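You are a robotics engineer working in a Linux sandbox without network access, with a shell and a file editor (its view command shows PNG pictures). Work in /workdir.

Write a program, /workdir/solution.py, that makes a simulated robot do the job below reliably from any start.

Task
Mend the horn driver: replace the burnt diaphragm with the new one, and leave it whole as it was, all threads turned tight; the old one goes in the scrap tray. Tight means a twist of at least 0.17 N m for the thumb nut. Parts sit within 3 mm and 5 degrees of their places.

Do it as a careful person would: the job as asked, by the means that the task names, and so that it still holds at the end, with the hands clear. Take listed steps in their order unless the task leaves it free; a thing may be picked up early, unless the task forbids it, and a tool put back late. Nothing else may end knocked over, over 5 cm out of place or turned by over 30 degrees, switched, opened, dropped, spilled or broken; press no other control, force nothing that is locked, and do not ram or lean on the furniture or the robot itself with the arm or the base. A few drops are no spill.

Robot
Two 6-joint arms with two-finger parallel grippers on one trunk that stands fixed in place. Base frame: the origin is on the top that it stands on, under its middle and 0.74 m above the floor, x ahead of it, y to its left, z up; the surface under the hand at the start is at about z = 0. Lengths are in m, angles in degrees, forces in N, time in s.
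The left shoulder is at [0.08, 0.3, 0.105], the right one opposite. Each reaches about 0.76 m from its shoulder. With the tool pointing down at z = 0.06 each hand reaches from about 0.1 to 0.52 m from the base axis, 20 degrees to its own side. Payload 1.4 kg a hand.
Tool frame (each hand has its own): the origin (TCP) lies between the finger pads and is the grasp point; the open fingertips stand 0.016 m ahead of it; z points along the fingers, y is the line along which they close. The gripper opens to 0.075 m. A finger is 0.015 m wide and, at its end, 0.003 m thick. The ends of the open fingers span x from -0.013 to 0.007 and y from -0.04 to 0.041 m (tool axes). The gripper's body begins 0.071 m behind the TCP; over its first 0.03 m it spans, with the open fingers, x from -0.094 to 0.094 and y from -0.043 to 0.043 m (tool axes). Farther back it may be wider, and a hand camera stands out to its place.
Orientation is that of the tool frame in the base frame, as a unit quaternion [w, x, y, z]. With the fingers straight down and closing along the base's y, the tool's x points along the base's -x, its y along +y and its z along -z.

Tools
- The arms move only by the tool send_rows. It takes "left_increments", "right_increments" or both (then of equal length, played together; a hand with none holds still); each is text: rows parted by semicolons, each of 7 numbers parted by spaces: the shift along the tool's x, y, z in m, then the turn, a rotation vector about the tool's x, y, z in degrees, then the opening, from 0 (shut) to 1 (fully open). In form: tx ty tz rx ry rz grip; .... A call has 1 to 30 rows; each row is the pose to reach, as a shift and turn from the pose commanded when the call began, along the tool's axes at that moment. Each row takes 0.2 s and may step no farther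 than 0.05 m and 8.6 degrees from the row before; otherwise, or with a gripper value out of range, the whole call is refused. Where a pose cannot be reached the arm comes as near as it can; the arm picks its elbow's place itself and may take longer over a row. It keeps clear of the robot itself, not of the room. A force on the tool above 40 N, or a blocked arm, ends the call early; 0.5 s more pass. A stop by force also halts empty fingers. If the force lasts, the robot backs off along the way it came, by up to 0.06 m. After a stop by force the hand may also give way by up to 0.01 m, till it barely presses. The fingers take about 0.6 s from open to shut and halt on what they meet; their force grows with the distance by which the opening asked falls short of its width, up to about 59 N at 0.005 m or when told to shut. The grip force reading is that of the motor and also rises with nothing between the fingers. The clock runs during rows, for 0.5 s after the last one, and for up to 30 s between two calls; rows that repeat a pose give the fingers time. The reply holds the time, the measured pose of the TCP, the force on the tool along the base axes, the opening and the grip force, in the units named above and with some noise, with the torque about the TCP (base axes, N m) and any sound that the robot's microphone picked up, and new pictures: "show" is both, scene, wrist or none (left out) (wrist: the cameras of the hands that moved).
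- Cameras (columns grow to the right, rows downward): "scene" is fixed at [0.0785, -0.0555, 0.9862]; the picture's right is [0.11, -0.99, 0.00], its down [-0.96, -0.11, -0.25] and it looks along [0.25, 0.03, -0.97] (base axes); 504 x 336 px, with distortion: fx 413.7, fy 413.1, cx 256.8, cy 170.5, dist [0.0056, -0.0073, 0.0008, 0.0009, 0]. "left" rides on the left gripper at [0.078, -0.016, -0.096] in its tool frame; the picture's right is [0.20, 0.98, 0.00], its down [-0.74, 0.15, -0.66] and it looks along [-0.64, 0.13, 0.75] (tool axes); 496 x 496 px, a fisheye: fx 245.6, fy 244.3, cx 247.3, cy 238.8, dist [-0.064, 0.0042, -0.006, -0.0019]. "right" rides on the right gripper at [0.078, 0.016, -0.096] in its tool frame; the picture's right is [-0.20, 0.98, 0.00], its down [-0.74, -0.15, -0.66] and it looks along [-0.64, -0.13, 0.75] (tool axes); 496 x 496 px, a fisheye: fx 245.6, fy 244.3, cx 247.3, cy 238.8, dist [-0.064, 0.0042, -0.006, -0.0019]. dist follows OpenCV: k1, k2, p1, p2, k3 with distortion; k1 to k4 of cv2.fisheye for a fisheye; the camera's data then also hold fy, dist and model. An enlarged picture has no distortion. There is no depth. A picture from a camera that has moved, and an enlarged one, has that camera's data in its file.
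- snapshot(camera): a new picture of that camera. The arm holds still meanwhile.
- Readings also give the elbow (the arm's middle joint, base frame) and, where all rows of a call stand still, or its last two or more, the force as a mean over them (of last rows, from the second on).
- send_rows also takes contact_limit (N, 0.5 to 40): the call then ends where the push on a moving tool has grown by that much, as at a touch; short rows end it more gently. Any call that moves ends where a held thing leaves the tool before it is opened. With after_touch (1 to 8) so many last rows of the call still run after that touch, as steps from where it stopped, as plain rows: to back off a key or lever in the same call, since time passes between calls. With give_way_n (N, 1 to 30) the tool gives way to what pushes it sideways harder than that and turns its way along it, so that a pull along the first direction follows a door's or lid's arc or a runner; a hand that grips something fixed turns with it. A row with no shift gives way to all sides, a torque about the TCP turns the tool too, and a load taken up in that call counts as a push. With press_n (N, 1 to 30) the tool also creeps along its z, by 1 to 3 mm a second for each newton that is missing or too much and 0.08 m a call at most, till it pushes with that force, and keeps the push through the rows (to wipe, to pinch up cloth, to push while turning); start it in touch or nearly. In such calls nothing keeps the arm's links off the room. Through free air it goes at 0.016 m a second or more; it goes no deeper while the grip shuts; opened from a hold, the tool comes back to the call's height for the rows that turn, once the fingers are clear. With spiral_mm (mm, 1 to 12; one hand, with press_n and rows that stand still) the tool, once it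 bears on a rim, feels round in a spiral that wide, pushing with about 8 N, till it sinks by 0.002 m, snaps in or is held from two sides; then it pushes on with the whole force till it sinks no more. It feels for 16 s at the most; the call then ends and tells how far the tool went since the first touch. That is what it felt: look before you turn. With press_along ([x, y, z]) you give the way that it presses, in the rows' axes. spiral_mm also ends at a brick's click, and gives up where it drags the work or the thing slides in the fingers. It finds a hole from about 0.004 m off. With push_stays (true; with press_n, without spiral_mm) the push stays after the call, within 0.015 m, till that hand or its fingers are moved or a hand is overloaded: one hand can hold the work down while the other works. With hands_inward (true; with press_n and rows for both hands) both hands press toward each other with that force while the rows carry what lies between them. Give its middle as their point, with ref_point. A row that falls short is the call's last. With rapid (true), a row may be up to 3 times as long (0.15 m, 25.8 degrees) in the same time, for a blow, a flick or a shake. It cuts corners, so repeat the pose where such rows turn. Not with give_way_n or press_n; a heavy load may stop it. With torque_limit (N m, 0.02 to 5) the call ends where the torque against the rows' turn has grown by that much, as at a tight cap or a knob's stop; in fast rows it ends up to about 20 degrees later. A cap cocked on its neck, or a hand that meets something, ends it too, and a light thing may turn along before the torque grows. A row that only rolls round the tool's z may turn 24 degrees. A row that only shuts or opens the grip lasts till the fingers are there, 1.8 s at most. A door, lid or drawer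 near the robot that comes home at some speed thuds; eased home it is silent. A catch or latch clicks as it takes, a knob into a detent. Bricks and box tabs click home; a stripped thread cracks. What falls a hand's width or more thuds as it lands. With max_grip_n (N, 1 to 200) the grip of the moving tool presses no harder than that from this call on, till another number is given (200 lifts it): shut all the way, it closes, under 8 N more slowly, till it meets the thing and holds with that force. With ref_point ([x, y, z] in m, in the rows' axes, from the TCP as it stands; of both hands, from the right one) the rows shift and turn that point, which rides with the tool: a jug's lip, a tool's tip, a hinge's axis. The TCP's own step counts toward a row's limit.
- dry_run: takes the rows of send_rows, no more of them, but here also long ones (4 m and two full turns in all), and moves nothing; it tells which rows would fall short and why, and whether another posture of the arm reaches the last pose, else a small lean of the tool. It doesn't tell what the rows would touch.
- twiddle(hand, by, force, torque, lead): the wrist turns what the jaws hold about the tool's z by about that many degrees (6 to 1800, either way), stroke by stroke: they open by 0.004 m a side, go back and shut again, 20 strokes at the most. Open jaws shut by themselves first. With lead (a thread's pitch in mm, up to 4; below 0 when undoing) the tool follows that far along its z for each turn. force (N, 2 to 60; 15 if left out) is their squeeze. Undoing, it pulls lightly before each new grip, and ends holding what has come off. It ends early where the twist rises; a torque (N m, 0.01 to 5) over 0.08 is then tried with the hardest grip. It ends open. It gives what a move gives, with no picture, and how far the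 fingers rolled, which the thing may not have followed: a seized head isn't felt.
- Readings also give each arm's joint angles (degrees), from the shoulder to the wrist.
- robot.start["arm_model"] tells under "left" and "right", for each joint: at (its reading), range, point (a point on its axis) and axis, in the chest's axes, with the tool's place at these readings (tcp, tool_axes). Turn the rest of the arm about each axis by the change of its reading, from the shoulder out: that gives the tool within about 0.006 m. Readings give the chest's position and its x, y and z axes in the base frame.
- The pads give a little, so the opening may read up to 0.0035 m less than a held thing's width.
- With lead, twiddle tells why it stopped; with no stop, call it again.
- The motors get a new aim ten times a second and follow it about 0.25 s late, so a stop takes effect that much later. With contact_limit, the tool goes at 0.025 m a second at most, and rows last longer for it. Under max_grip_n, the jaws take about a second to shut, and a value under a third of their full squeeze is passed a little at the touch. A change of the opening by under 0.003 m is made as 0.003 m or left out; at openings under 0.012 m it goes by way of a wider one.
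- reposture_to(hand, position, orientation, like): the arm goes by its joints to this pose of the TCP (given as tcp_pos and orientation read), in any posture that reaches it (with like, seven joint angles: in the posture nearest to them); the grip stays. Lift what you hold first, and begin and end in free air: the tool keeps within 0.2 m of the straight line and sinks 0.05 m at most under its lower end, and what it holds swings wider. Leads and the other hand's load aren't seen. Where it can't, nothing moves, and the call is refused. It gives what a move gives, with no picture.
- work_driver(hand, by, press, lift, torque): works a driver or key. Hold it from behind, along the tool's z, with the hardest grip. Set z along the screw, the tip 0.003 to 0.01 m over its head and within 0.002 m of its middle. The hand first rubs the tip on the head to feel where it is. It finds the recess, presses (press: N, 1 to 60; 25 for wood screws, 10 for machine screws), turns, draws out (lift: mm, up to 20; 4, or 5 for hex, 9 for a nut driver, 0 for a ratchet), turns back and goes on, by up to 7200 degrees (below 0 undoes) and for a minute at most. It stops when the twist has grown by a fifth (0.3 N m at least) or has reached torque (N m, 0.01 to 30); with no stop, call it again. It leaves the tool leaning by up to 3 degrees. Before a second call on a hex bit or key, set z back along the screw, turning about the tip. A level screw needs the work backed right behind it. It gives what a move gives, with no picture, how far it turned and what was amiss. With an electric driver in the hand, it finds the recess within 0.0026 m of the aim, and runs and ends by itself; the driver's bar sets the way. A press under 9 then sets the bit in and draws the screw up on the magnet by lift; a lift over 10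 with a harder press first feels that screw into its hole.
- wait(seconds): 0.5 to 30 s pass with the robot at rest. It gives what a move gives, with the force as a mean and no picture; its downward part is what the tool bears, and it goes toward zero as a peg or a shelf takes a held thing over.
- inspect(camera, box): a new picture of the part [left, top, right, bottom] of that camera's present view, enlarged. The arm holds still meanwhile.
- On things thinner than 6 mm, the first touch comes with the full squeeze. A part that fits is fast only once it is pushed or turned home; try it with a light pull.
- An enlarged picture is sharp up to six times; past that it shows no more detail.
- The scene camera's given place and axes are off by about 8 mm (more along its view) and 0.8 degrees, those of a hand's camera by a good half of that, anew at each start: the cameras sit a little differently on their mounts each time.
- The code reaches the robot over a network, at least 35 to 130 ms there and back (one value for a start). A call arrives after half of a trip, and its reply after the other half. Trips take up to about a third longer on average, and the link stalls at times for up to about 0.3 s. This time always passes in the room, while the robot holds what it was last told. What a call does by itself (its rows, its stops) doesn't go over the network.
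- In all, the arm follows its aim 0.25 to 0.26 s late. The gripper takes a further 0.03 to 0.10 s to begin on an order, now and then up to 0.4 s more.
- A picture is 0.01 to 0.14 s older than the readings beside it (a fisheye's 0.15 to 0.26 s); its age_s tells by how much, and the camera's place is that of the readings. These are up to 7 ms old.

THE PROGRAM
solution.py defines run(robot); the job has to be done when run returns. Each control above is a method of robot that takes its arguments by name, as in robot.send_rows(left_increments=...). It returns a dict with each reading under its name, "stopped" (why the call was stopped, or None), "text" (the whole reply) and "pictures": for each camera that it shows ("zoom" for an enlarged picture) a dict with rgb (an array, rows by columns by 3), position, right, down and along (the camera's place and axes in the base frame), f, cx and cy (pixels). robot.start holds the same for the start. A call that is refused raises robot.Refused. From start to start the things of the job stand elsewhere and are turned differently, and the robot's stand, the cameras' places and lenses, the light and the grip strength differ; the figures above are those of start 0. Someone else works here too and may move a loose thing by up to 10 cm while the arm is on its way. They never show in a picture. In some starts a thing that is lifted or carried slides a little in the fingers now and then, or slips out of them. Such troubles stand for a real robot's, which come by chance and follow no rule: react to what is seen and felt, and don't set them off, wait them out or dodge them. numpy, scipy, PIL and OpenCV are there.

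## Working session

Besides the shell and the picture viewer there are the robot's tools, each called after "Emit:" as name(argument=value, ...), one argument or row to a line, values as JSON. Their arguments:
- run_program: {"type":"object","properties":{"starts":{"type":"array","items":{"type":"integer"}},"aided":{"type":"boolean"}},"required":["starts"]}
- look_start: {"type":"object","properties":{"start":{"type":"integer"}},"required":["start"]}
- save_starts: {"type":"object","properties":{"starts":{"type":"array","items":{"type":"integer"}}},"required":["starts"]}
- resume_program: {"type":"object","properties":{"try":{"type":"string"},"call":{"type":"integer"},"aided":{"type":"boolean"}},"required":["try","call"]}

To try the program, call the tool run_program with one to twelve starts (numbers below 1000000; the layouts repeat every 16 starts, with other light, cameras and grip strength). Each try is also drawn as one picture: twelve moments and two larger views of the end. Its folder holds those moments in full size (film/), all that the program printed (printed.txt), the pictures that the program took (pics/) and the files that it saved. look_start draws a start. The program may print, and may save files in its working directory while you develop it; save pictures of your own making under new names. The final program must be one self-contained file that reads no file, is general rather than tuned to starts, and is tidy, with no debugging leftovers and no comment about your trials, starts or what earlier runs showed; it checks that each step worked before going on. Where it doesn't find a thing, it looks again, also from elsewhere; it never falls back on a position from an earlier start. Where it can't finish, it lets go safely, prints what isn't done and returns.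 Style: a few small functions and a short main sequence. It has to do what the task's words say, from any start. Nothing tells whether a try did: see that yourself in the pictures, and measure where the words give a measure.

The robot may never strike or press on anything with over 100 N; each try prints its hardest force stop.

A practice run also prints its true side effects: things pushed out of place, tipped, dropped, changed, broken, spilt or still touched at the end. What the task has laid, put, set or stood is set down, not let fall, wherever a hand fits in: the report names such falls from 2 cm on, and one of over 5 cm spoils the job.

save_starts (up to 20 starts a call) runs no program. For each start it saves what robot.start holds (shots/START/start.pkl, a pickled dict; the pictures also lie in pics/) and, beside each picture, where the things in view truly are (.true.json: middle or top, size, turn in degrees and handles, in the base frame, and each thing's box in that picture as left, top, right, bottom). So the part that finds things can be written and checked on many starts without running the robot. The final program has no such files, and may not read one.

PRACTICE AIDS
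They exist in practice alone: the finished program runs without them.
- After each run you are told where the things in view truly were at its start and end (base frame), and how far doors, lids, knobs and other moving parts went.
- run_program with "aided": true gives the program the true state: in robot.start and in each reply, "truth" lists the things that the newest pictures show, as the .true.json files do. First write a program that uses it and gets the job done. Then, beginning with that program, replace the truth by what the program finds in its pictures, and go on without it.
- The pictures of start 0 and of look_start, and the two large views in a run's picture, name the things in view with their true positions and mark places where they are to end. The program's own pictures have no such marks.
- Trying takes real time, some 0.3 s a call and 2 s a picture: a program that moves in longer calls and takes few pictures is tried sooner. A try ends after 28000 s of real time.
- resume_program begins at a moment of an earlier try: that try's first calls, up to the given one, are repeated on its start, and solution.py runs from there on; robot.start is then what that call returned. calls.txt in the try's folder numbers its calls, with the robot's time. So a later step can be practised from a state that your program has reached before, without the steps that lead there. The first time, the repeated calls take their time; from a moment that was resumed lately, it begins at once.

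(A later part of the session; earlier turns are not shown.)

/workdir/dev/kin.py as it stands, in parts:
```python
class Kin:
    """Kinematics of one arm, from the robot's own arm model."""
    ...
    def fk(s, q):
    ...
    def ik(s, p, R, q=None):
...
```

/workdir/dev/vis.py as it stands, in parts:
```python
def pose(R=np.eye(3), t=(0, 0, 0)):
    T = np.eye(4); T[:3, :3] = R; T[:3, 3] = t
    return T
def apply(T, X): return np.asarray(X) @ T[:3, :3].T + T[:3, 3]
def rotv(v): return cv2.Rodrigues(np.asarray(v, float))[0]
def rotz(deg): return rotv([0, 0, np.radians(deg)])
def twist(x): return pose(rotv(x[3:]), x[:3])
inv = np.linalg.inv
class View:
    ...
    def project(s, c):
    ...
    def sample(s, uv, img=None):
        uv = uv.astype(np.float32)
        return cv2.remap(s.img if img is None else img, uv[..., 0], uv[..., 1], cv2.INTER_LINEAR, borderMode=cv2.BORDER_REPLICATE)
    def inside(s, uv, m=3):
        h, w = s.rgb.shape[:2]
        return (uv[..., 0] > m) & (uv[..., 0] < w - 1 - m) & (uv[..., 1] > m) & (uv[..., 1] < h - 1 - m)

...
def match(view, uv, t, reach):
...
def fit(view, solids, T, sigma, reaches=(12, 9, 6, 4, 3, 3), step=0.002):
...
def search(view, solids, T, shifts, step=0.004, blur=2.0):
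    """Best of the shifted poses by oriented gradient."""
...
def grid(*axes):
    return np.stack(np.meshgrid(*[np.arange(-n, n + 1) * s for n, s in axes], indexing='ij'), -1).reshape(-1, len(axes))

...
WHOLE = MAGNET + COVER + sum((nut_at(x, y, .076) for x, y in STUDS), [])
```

View /workdir/v/a.png

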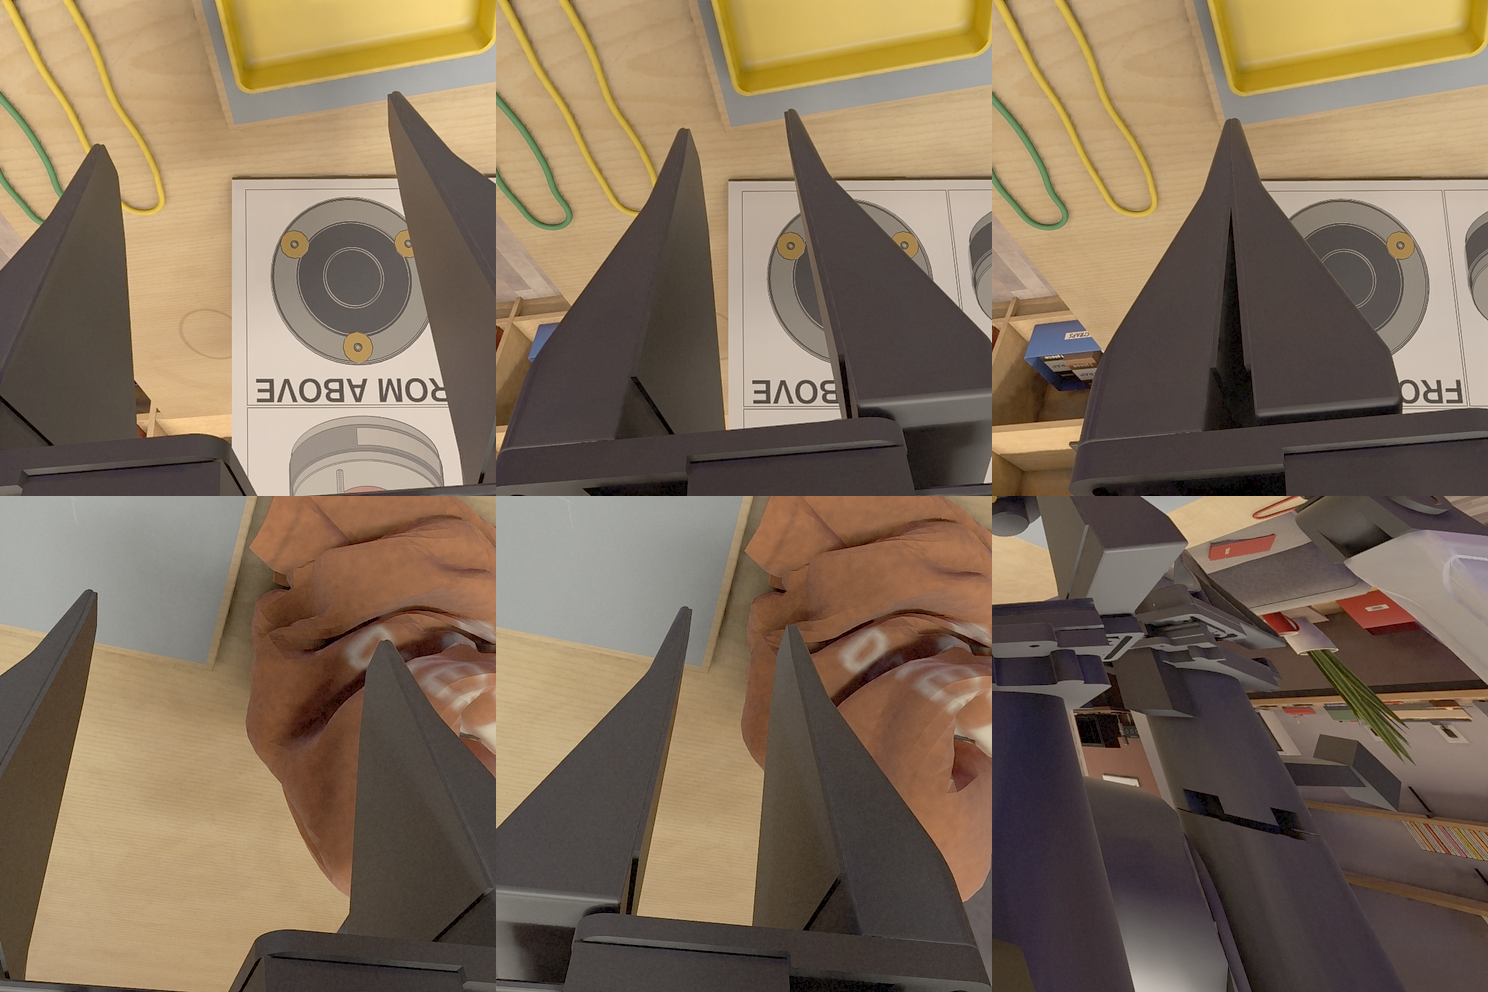

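```bash
cd /workdir; cat > t6.py <<'EOF'
exec(open('dev/base.py').read()); exec(open('dev/kin.py').read()); exec(open('dev/vis.py').read())
from scipy.optimize import least_squares
st=pickle.load(open('shots/0/start.pkl','rb'))
W=pose(rotz(5),[.3,.004,0])
def logT(E): return np.r_[E[:3,3],cv2.Rodrigues(E[:3,:3])[0].ravel()]
for side,ids in (('right',range(10)),('left',range(10,20))):
    k=Kin(st,side); w,x,y,z=st[side+'_orientation']
    Mg=inv(pose(Rot.from_quat([x,y,z,w]).as_matrix(),st[side+'_tcp_pos']))@View(st['pictures'][side]).T
    data=[]
    for n in ids:
        v=View(pickle.load(open('runs/004_start0/g%02d.pkl'%n,'rb'))['pictures']['zoom'])
        T=inv(v.T)@W
        if data: T=inv(E@v.T)@W
        T1,s1=search(v,WHOLE,T,grid((20,.002),(20,.002),(4,.004)) if not data else grid((6,.002),(6,.002),(4,.003)))
        T2,q=fit(v,WHOLE,T1,[.02]*3+[.1]*3,(12,12,9,9,6,6,4,3,3))
        E=W@inv(v.T@T2)
        H=v.T@inv(Mg); qq=k.ik(H[:3,3],H[:3,:3])
        data.append((qq,T2)); print(n,round(s1,2),round(q,2),qq.round(1),logT(E)[3:]*57.3)
    def res(x,sag):
        out=[]
        for qq,T in data:
            p,R,J=k.fk(qq)
            d=x[:6].copy()
            if sag: d[1:4]+=x[12:15]*(J[2,1:4]-J0[2,1:4])
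            p,R,J=k.fk(qq+d)
            e=logT(inv(W)@pose(R,p)@twist(x[6:12])@Mg@T)
            e[:3]+=np.cross(e[3:],[0,0,.08])
            out+=list(e/([.0003]*3+[.002]*3))
        return np.r_[out,x[:6]/3,x[6:9]/.003,x[9:12]/.006,x[12:]/10]
    J0=k.fk(data[0][0])[2]
    for sag in (0,1):
        s=least_squares(res,np.zeros(15),args=(sag,),x_scale=[1]*6+[.003]*6+[10]*3)
        print(side,'off',s.x[:6],'mount',s.x[6:9]*1000,s.x[9:12]*57.3,s.x[12:])
    print((s.fun[:60].reshape(-1,6)*([.3]*3+[.1146]*3)).round(2))
EOF
time python3 t6.py
```

```text
0 0.62 0.69 [51.9 12.6 82.2 85.1 89.8  0.1] [ 1.1251 -3.1415 -0.3312]
1 0.75 0.73 [51.8  5.2 95.9 79.4 89.9  0. ] [ 1.1087 -3.1694 -0.3525]
2 0.69 0.65 [51.9 23.8 70.5 84.9 89.9  0.5] [ 1.1197 -3.1213 -0.1761]
3 0.69 0.69 [ 56.1  23.1  72.6  84.7  90.  -40.1] [ 1.2949 -3.0843 -0.4394]
4 0.77 0.8 [ 58.2  21.6  74.5  83.7  89.9 -83.5] [ 1.4222 -2.9634 -0.4191]
5 0.69 0.68 [ 50.6  19.3  77.2  83.7  89.9 -83.7] [ 1.2396 -3.2539 -0.1446]
6 0.7 0.67 [51.3 23.5 70.7 85.  90.  -0.5] [ 1.0526 -3.2091 -0.3172]
7 0.7 0.71 [47.2 23.5 72.2 84.9 90.  40.4] [ 0.842  -3.1831 -0.0332]
8 0.69 0.72 [45.  22.4 73.3 84.4 90.1 83.3] [ 0.8229 -3.0762 -0.0562]
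9 0.63 0.64 [51.4 13.5 81.1 85.  90.   0.8] [ 1.0648 -3.1399 -0.4252]
right off [ 2.6485 -1.3375  0.0616 -1.3609  1.7319  2.7229] mount [-1.9917 -2.1296 10.003 ] [ 0.1415 -0.1072  0.0571] [0. 0. 0.]
right off [ 2.6069 -1.8818  1.7794 -2.8618  1.7018  2.676 ] mount [-2.2944 -2.1337  4.7907] [0.1601 0.0896 0.0558] [-4.7997  5.8322 -4.7278]
[[ 0.7  -1.07 -0.17  0.12 -0.04  0.16]
 [ 1.53 -1.53 -0.46  0.24 -0.15  0.2 ]
 [ 0.17 -0.09  0.31 -0.03  0.13 -0.02]
 [-1.1   0.1   0.88  0.05  0.02  0.29]
 [-1.2  -0.27  0.78  0.11  0.03  0.25]
 [ 0.8   0.03  0.16 -0.06  0.11 -0.02]
 [-0.79  1.23  0.4   0.02  0.19  0.12]
 [ 0.4   0.69 -0.65 -0.04  0.19 -0.12]
 [ 0.12  0.92 -1.1  -0.08  0.23 -0.11]
 [ 0.27 -0.55 -0.11  0.15 -0.03  0.24]]
10 0.39 0.57 [51.6 11.7 83.4 84.9 90.1  1.4] [4.473  3.6067 1.804 ]
11 0.53 0.57 [50.9  3.4 97.9 79.1 90.2 -0.5] [4.4465 3.8726 1.5252]
12 0.64 0.65 [50.4 22.4 72.3 84.1 89.9 -1.1] [4.501  3.6814 1.7183]
13 0.68 0.7 [46.6 22.1 74.3 84.1 90.1 40.3] [4.1872 3.9453 1.5082]
14 0.75 0.78 [43.8 20.4 75.5 84.1 90.1 83. ] [3.9439 4.1336 1.5011]
15 0.64 0.65 [51.9 17.3 79.9 83.6 90.  83.5] [4.6861 3.648  1.8368]
16 0.68 0.66 [51.2 22.7 71.7 84.2 90.   0.4] [4.5068 3.6747 1.6874]
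17 0.61 0.6 [ 55.5  21.9  74.7  84.5  89.9 -40.5] [4.918  3.4958 1.8525]
18 0.63 0.67 [ 57.9  20.6  75.6  84.2  89.9 -83. ] [5.245  3.1291 1.844 ]
19 0.53 0.57 [51.  12.3 82.7 84.8 90.  -1. ] [4.5137 3.7163 1.5005]
left off [-3.0981  2.4553  1.1772  2.138   0.3673 -1.2316] mount [ -0.8541  -0.8639 -12.4439] [0.1876 0.1336 0.024 ] [0. 0. 0.]
left off [-3.1185  3.0709 -0.4659  3.2485  0.4048 -1.2593] mount [ 0.0247 -1.1134 -7.9547] [0.2422 0.0907 0.0274] [  6.0742 -10.1923  -3.6648]
[[-1.3  -1.7  -0.09  0.16  0.13  0.02]
 [-1.7  -1.46  0.38  0.32  0.06  0.29]
 [-0.2   0.8  -0.56 -0.12 -0.02  0.11]
 [ 0.72  1.73 -0.14 -0.19 -0.08  0.32]
 [ 0.27  3.1  -0.67  0.05 -0.07  0.31]
 [-1.02 -2.64  0.14 -0.13 -0.12 -0.03]
 [ 0.5   1.34 -0.34 -0.08 -0.09  0.14]
 [ 0.11 -0.74  0.45 -0.09 -0.19 -0.05]
 [ 0.99 -0.12  0.52  0.09 -0.05 -0.05]
 [ 0.07 -0.55  0.19  0.08  0.05  0.32]]
real	0m7.202s
user	0m6.117s
sys	0m1.336s
```

Emit:
save_starts(
  starts=[16,17,18,19,20,21,22,23,24,25,26,27,28,29,30,31,32,33,34,35],
)

```text
shots/16: start.pkl, pics/000_scene.true.json, pics/000_right.true.json, pics/000_left.true.json
shots/17: start.pkl, pics/000_scene.true.json, pics/000_right.true.json, pics/000_left.true.json
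shots/18: start.pkl, pics/000_scene.true.json, pics/000_right.true.json, pics/000_left.true.json
shots/19: start.pkl, pics/000_scene.true.json, pics/000_right.true.json, pics/000_left.true.json
shots/20: start.pkl, pics/000_scene.true.json, pics/000_right.true.json, pics/000_left.true.json
shots/21: start.pkl, pics/000_scene.true.json, pics/000_right.true.json, pics/000_left.true.json
shots/22: start.pkl, pics/000_scene.true.json, pics/000_right.true.json, pics/000_left.true.json
shots/23: start.pkl, pics/000_scene.true.json, pics/000_right.true.json, pics/000_left.true.json
shots/24: start.pkl, pics/000_scene.true.json, pics/000_right.true.json, pics/000_left.true.json
shots/25: start.pkl, pics/000_scene.true.json, pics/000_right.true.json, pics/000_left.true.json
shots/26: start.pkl, pics/000_scene.true.json, pics/000_right.true.json, pics/000_left.true.json
shots/27: start.pkl, pics/000_scene.true.json, pics/000_right.true.json, pics/000_left.true.json
shots/28: start.pkl, pics/000_scene.true.json, pics/000_right.true.json, pics/000_left.true.json
shots/29: start.pkl, pics/000_scene.true.json, pics/000_right.true.json, pics/000_left.true.json
shots/30: start.pkl, pics/000_scene.true.json, pics/000_right.true.json, pics/000_left.true.json
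shots/31: start.pkl, pics/000_scene.true.json, pics/000_right.true.json, pics/000_left.true.json
shots/32: start.pkl, pics/000_scene.true.json, pics/000_right.true.json, pics/000_left.true.json
shots/33: start.pkl, pics/000_scene.true.json, pics/000_right.true.json, pics/000_left.true.json
shots/34: start.pkl, pics/000_scene.true.json, pics/000_right.true.json, pics/000_left.true.json
shots/35: start.pkl, pics/000_scene.true.json, pics/000_right.true.json, pics/000_left.true.json
```

```bash
cd /workdir; cat > t7.py <<'EOF'
exec(open('dev/base.py').read()); exec(open('dev/kin.py').read()); exec(open('dev/vis.py').read())
from scipy.optimize import least_squares
def given_mount(st,side):
    w,x,y,z=st[side+'_orientation']
    return inv(pose(Rot.from_quat([x,y,z,w]).as_matrix(),st[side+'_tcp_pos']))@View(st['pictures'][side]).T
st=pickle.load(open('shots/0/start.pkl','rb'))
V=[View(pickle.load(open('runs/005_start0/f%02d.pkl'%n,'rb'))['pictures']['zoom']) for n in range(8)]
Wd=[.0748,.0525,.0248,0]
M=given_mount(st,'right')
picks={'A':[(0,-1,100,145),(0,1,392,93),(2,-1,189,129),(2,1,294,110),(3,1,240,119)],
'B':[(0,-1,118,177),(0,1,389,128),(2,-1,203,163)],
'C':[(0,-1,60,205),(0,1,455,158),(2,-1,159,195),(2,1,324,177),(3,-1,211,185),(3,1,269,181)],
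'F':[(3,-1,116,340),(3,1,400,350),(2,-1,60,340)]}
for k,pp in picks.items():
    f=lambda x:np.concatenate([V[n].project(apply(inv(M),[x[0],s*(x[1]+Wd[n]/2)+x[3],x[2]]))-[u,v] for n,s,u,v in pp])
    s=least_squares(f,[0,0,0,0],x_scale=.01); print(k,s.x*1000,s.fun.round(1))
print(V[0].pic['f'],V[0].pic['cx'],V[0].pic['cy'])
EOF
python3 t7.py
```

```text
A [ 7.5263  0.7697 11.1745  1.4281] [-1.2 -0.6  0.3  0.1  1.  -0.5 -2.9  0.8  2.8  0.2]
B [-5.4584  0.6473 13.5974  1.2456] [-0.2 -1.4  0.4  2.7 -0.2 -1.4]
C [  7.2055   6.1133 -13.8893   1.8627] [-3.8  8.6 -6.2 -6.2  1.8  2.2  3.5 -6.1  4.   3.6  1.  -1.1]
F [-10.9369  28.6395 -40.1878   0.0208] [  1.5  12.9  -3.5 -29.7   2.3  19.3]
503.6 239.9 187.7
```

```bash
cd /workdir; cat > t8.py <<'EOF'
exec(open('dev/base.py').read()); exec(open('dev/kin.py').read()); exec(open('dev/vis.py').read())
from scipy.optimize import least_squares
from scipy.sparse import lil_matrix
def given_mount(st,side):
    w,x,y,z=st[side+'_orientation']
    return inv(pose(Rot.from_quat([x,y,z,w]).as_matrix(),st[side+'_tcp_pos']))@View(st['pictures'][side]).T
# vertices: Fo Co Ao Ai Bi Di
G=np.array([[8,24,-40],[7.2,6.3,-11],[7.5,2,14],[7.5,0,14],[-5.5,0,16],[-30,1,-40]])/1000.
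def pts(G,w,n=(14,14,2,6,20)):
    P=[];D=[];K=[]
    for s in (1,-1):
        g=G*[1,s,1]+[0,s*w/2,0]
        for i,m in enumerate(n):
            u=(np.arange(m)+1)/(m+1)
            P.append(g[i]+u[:,None]*(g[i+1]-g[i])); D.append(np.tile(s*(g[i+1]-g[i]),(m,1))); K+=[(s,i)]*m
    return np.vstack(P),np.vstack(D),np.array(K)
obs=[];mounts=[]
st=pickle.load(open('shots/0/start.pkl','rb'))
for j,side in enumerate(('right','left')):
    mounts.append(given_mount(st,side))
    for n,w in enumerate([.0748,.0525,.0248,0]):
        obs.append((View(pickle.load(open('runs/005_start0/f%02d.pkl'%(n+4*j),'rb'))['pictures']['zoom']),w,j,side))
for s in range(1,36):
    st=pickle.load(open(f'shots/{s}/start.pkl','rb'))
    for side in ('right','left'):
        obs.append((View(st['pictures'][side]),.075,len(mounts),side)); mounts.append(given_mount(st,side))
X=np.zeros((len(mounts),6))
def camT(j,X): return inv(pose(t=X[j,:3])@mounts[j]@pose(rotv(X[j,3:])))
def sel(K,w,side):
    sg=1 if side=='right' else -1
    return ~((K[:,1]>=3)&((K[:,0]==sg)&(w<.04)|(w<.01)))
def signed(v,uv,n,reach):
    s=np.arange(-reach-1,reach+2); g=v.sample(uv[:,None]+s[None,:,None]*n[:,None]).mean(2); return g[:,2:]-g[:,:-2]
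def measure(v,T,P,D,reach):
    uv=v.project(apply(T,P)); t=v.project(apply(T,P+1e-3*D))-uv; t/=np.linalg.norm(t,axis=1)[:,None]
    d,w,n=match(v,uv,t,reach); return uv+d[:,None]*n,w*v.inside(uv),n,uv
for v,w,j,side in obs:
    if w<.07: continue
    P,D,K=pts(G,w); T=camT(j,X); sh=grid((8,.001),(10,.001),(0,.001))
    uv=v.project(apply(T,P)); t=v.project(apply(T,P+1e-3*D))-uv; t/=np.linalg.norm(t,axis=1)[:,None]; n=np.c_[t[:,1],-t[:,0]]
    Q=v.project(apply(T,P[None]-sh[:,None])); k=2 if 'dist' in v.pic else 4
    sc=np.minimum(np.linalg.norm(v.sample(Q+k*n)-v.sample(Q-k*n),axis=2),60)[:,K[:,1]<4].mean(1)
    X[j,:3]=sh[sc.argmax()]
for it,reach in enumerate((8,8,6,5,4,3,3)):
    ms=[]
    for v,w,j,side in obs:
        P,D,K=pts(G,w); z='dist' not in v.pic
        m=measure(v,camT(j,X),P,D,reach*(2 if z else 1)); ms.append((m[0],m[1]*sel(K,w,side),m[2]))
    G0=G.copy()
    def res(x):
        G=x[:18].reshape(6,3); X=x[18:].reshape(-1,6); out=[]
        for (v,w,j,side),(q,ww,n) in zip(obs,ms):
            out.append(((v.project(apply(camT(j,X),pts(G,w)[0]))-q)*n).sum(1)*ww/.4)
        return np.r_[np.concatenate(out),((G-G0)/.002).ravel(),(X/([.0025]*3+[.005]*3)).ravel()]
    N=len(ms[0][1]); S=lil_matrix((N*len(obs)+18+X.size,18+X.size),dtype=int)
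    for i,o in enumerate(obs): S[i*N:(i+1)*N,:18]=1; S[i*N:(i+1)*N,18+6*o[2]:24+6*o[2]]=1
    for i in range(18+X.size): S[N*len(obs)+i,i]=1
    s=least_squares(res,np.r_[G.ravel(),X.ravel()],jac_sparsity=S,x_scale=.003,loss='soft_l1',f_scale=2,max_nfev=15)
    G=s.x[:18].reshape(6,3); X=s.x[18:].reshape(-1,6)
    print(it,s.cost,(G*1000).round(1).tolist())
print(X.mean(0)*1000,X.std(0)*1000,X[:2]*1000, X[0::2].mean(0)*1000)
ims=[]
for i in (0,2,4,6,8,11):
    v,w,j,side=obs[i]; im=(255*(v.rgb/255.)**.55).astype(np.uint8)
    for u in v.project(apply(camT(j,X),pts(G,w)[0])): cv2.circle(im,tuple(int(a*16) for a in u),12,(0,255,0),-1,cv2.LINE_AA,4)
    ims.append(im)
cv2.imwrite('v/a.png',np.vstack([np.hstack(ims[:3]),np.hstack(ims[3:])])[:,:,::-1])
EOF
time python3 t8.py
```

```text
0 12610.05646819116 [[5.1, 28.9, -52.3], [7.3, 6.7, -12.8], [6.4, 2.5, 14.7], [5.7, 0.0, 15.8], [-5.7, -0.4, 14.3], [-44.6, 1.5, -29.5]]
1 9498.465556294748 [[6.1, 19.1, -41.1], [7.0, 6.9, -13.2], [5.9, 2.6, 15.6], [4.9, 0.3, 16.8], [-6.8, -0.2, 15.0], [-47.1, 1.8, -31.1]]
2 4006.789995943657 [[8.0, 21.9, -51.9], [6.9, 6.8, -12.9], [5.6, 2.7, 16.1], [4.1, 0.5, 17.9], [-7.5, -0.0, 15.7], [-46.2, 1.6, -30.6]]
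3 3929.9138349758177 [[9.2, 26.2, -64.8], [7.2, 6.6, -13.2], [5.4, 2.7, 16.4], [3.8, 0.6, 18.2], [-7.8, 0.0, 15.9], [-45.7, 1.5, -30.3]]
4 4683.000412901799 [[10.2, 32.9, -83.0], [7.2, 6.5, -13.1], [5.4, 2.7, 16.5], [3.7, 0.6, 18.4], [-8.0, 0.1, 16.0], [-45.5, 1.5, -30.2]]
5 3689.2852131697073 [[9.7, 33.3, -83.3], [7.2, 6.6, -13.0], [5.7, 2.6, 16.0], [3.9, 0.5, 17.9], [-7.6, -0.0, 15.5], [-45.5, 1.5, -30.5]]
6 3725.7655084342928 [[9.5, 33.5, -83.5], [7.2, 6.5, -13.0], [5.8, 2.5, 15.9], [3.9, 0.5, 17.8], [-7.6, -0.1, 15.3], [-45.5, 1.5, -30.6]]
[-0.0357 -0.2925 -0.1042  1.3545  4.1564  0.9266] [ 3.8225  2.5325  4.905   5.645  10.5932  5.024 ] [[ -2.4361  -2.2092   2.4537  10.4981   5.1756   1.0083]
 [ -2.3416   3.2481   0.9978   7.3017 -20.1501   5.5889]] [-0.0659 -1.3818 -0.0004  2.6086 13.0522  2.6008]
real	0m39.334s
user	0m38.967s
sys	0m0.471s
```

View /workdir/v/a.png

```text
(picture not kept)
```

```bash
cd /workdir; python3 - <<'EOF'
s=open('t8.py').read()
s=s.replace("G=np.array([[8,24,-40],[7.2,6.3,-11],[7.5,2,14],[7.5,0,14],[-5.5,0,16],[-30,1,-40]])/1000.","G=np.array([[8.2,17,-40],[7.2,6.5,-13],[5.8,2.5,15.9],[5.5,0.3,16.3],[-7.6,0,15.5],[-33,1,-15]])/1000.")
s=s.replace("((G-G0)/.002).ravel()","((G-G0)/np.array([[.002,.002,.00001],[.002]*3,[.002,.002,.00001],[.002,.002,.00001],[.002,.00001,.002],[.002,.002,.00001]])).ravel()")
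s=s.replace("(8,8,6,5,4,3,3)","(8,8,6,6,5,4,3,3)")
s=s.replace("ims=[]\n","print((X[2:26]*1000).round(1))\nims=[]\n")
open('t8.py','w').write(s)
EOF
time python3 t8.py
```

```text
0 6341.355560950175 [[7.8, 17.3, -39.9], [7.2, 6.6, -13.1], [5.7, 2.5, 15.9], [4.8, 0.1, 16.3], [-7.0, 0.0, 15.7], [-31.1, 0.5, -15.0]]
1 4154.005095559861 [[8.2, 16.6, -39.9], [7.1, 6.6, -13.4], [5.6, 2.6, 15.9], [4.5, 0.2, 16.3], [-6.7, 0.0, 15.5], [-31.6, 0.6, -15.0]]
2 3794.1470533818615 [[8.2, 16.6, -39.9], [7.1, 6.6, -13.4], [5.6, 2.6, 15.9], [4.4, 0.2, 16.3], [-6.7, 0.0, 15.5], [-31.7, 0.6, -15.0]]
3 3790.7687058378533 [[8.2, 16.5, -39.9], [7.1, 6.6, -13.4], [5.6, 2.6, 15.9], [4.4, 0.2, 16.3], [-6.7, 0.0, 15.6], [-31.6, 0.6, -15.0]]
4 3596.2545755379033 [[8.2, 16.5, -39.9], [7.1, 6.6, -13.4], [5.6, 2.5, 15.9], [4.4, 0.2, 16.3], [-6.7, 0.0, 15.6], [-31.6, 0.6, -15.0]]
5 3338.6423772390835 [[8.3, 16.5, -39.9], [7.1, 6.6, -13.5], [5.7, 2.5, 15.9], [4.3, 0.2, 16.3], [-6.7, 0.1, 15.6], [-31.5, 0.6, -15.0]]
6 3015.3284237164016 [[8.3, 16.5, -39.9], [7.3, 6.5, -13.5], [5.8, 2.5, 15.9], [4.4, 0.2, 16.3], [-6.6, 0.1, 15.7], [-31.4, 0.5, -15.0]]
7 3021.050964510921 [[8.3, 16.5, -39.9], [7.3, 6.5, -13.5], [5.8, 2.5, 15.9], [4.4, 0.2, 16.3], [-6.6, 0.0, 15.8], [-31.3, 0.5, -15.0]]
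[-0.0475 -0.3051 -0.4758  1.1559  4.385   1.5394] [3.847  2.5056 4.8765 4.9567 9.5104 4.9482] [[ -2.3365  -2.205    2.3084   8.9669   5.2014   1.7171]
 [ -2.5063   3.3442   0.5507   9.064  -20.5343   4.7159]] [-0.0269 -1.2839 -0.3203  1.911  12.2941  3.2381]
[[ -0.4  -2.5   4.7   4.9  12.1  10.2]
 [  3.9   1.  -12.2   3.   -1.2   4.8]
 [ -2.8  -5.5  -3.3  -8.3  12.4   7.1]
 [ -1.    1.1  -5.6  -0.8  -5.2   3.4]
 [ -3.   -1.9   3.    2.7  14.4  -3.8]
 [  7.6   0.9 -11.    5.2   0.8   8.1]
 [  1.6  -0.    0.8   3.9  22.2   8.8]
 [  0.    1.2   4.3   2.6  -4.4   3.3]
 [  3.4  -3.   -3.1  -9.2   7.6  -8.7]
 [ -5.8   0.5   5.9   0.3  -2.7 -11. ]
 [ -1.5  -3.    0.7   4.1  11.9   5.6]
 [  0.5   1.4  -0.7  -3.7   8.    2.3]
 [ -0.8   0.6   1.5  -2.1   5.2   0.4]
 [ 11.3  -1.1  -3.1   5.9  -5.1   2.3]
 [ -1.6  -0.1   0.1  -5.6  16.1   6.4]
 [ -4.6   2.9   4.8  -7.3  -1.4  -0.7]
 [ -0.   -5.4   7.7  -3.9  13.9  -4.6]
 [ -3.3   1.4   3.    6.2   1.4   1.1]
 [ -6.5  -0.4   1.6  -4.2   9.2   6.8]
 [ -3.1   1.7   5.6   0.1  -3.9  -4.1]
 [  2.5  -3.7  -6.9   6.7   9.5  11. ]
 [  1.6  -1.6   0.5   6.4  -0.6   2.9]
 [  5.4  -1.8   4.    8.2  12.5   5.2]
 [ -1.4   2.6  -1.9   6.    1.1  -3.9]]
real	0m47.153s
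user	0m46.331s
sys	0m0.559s
```

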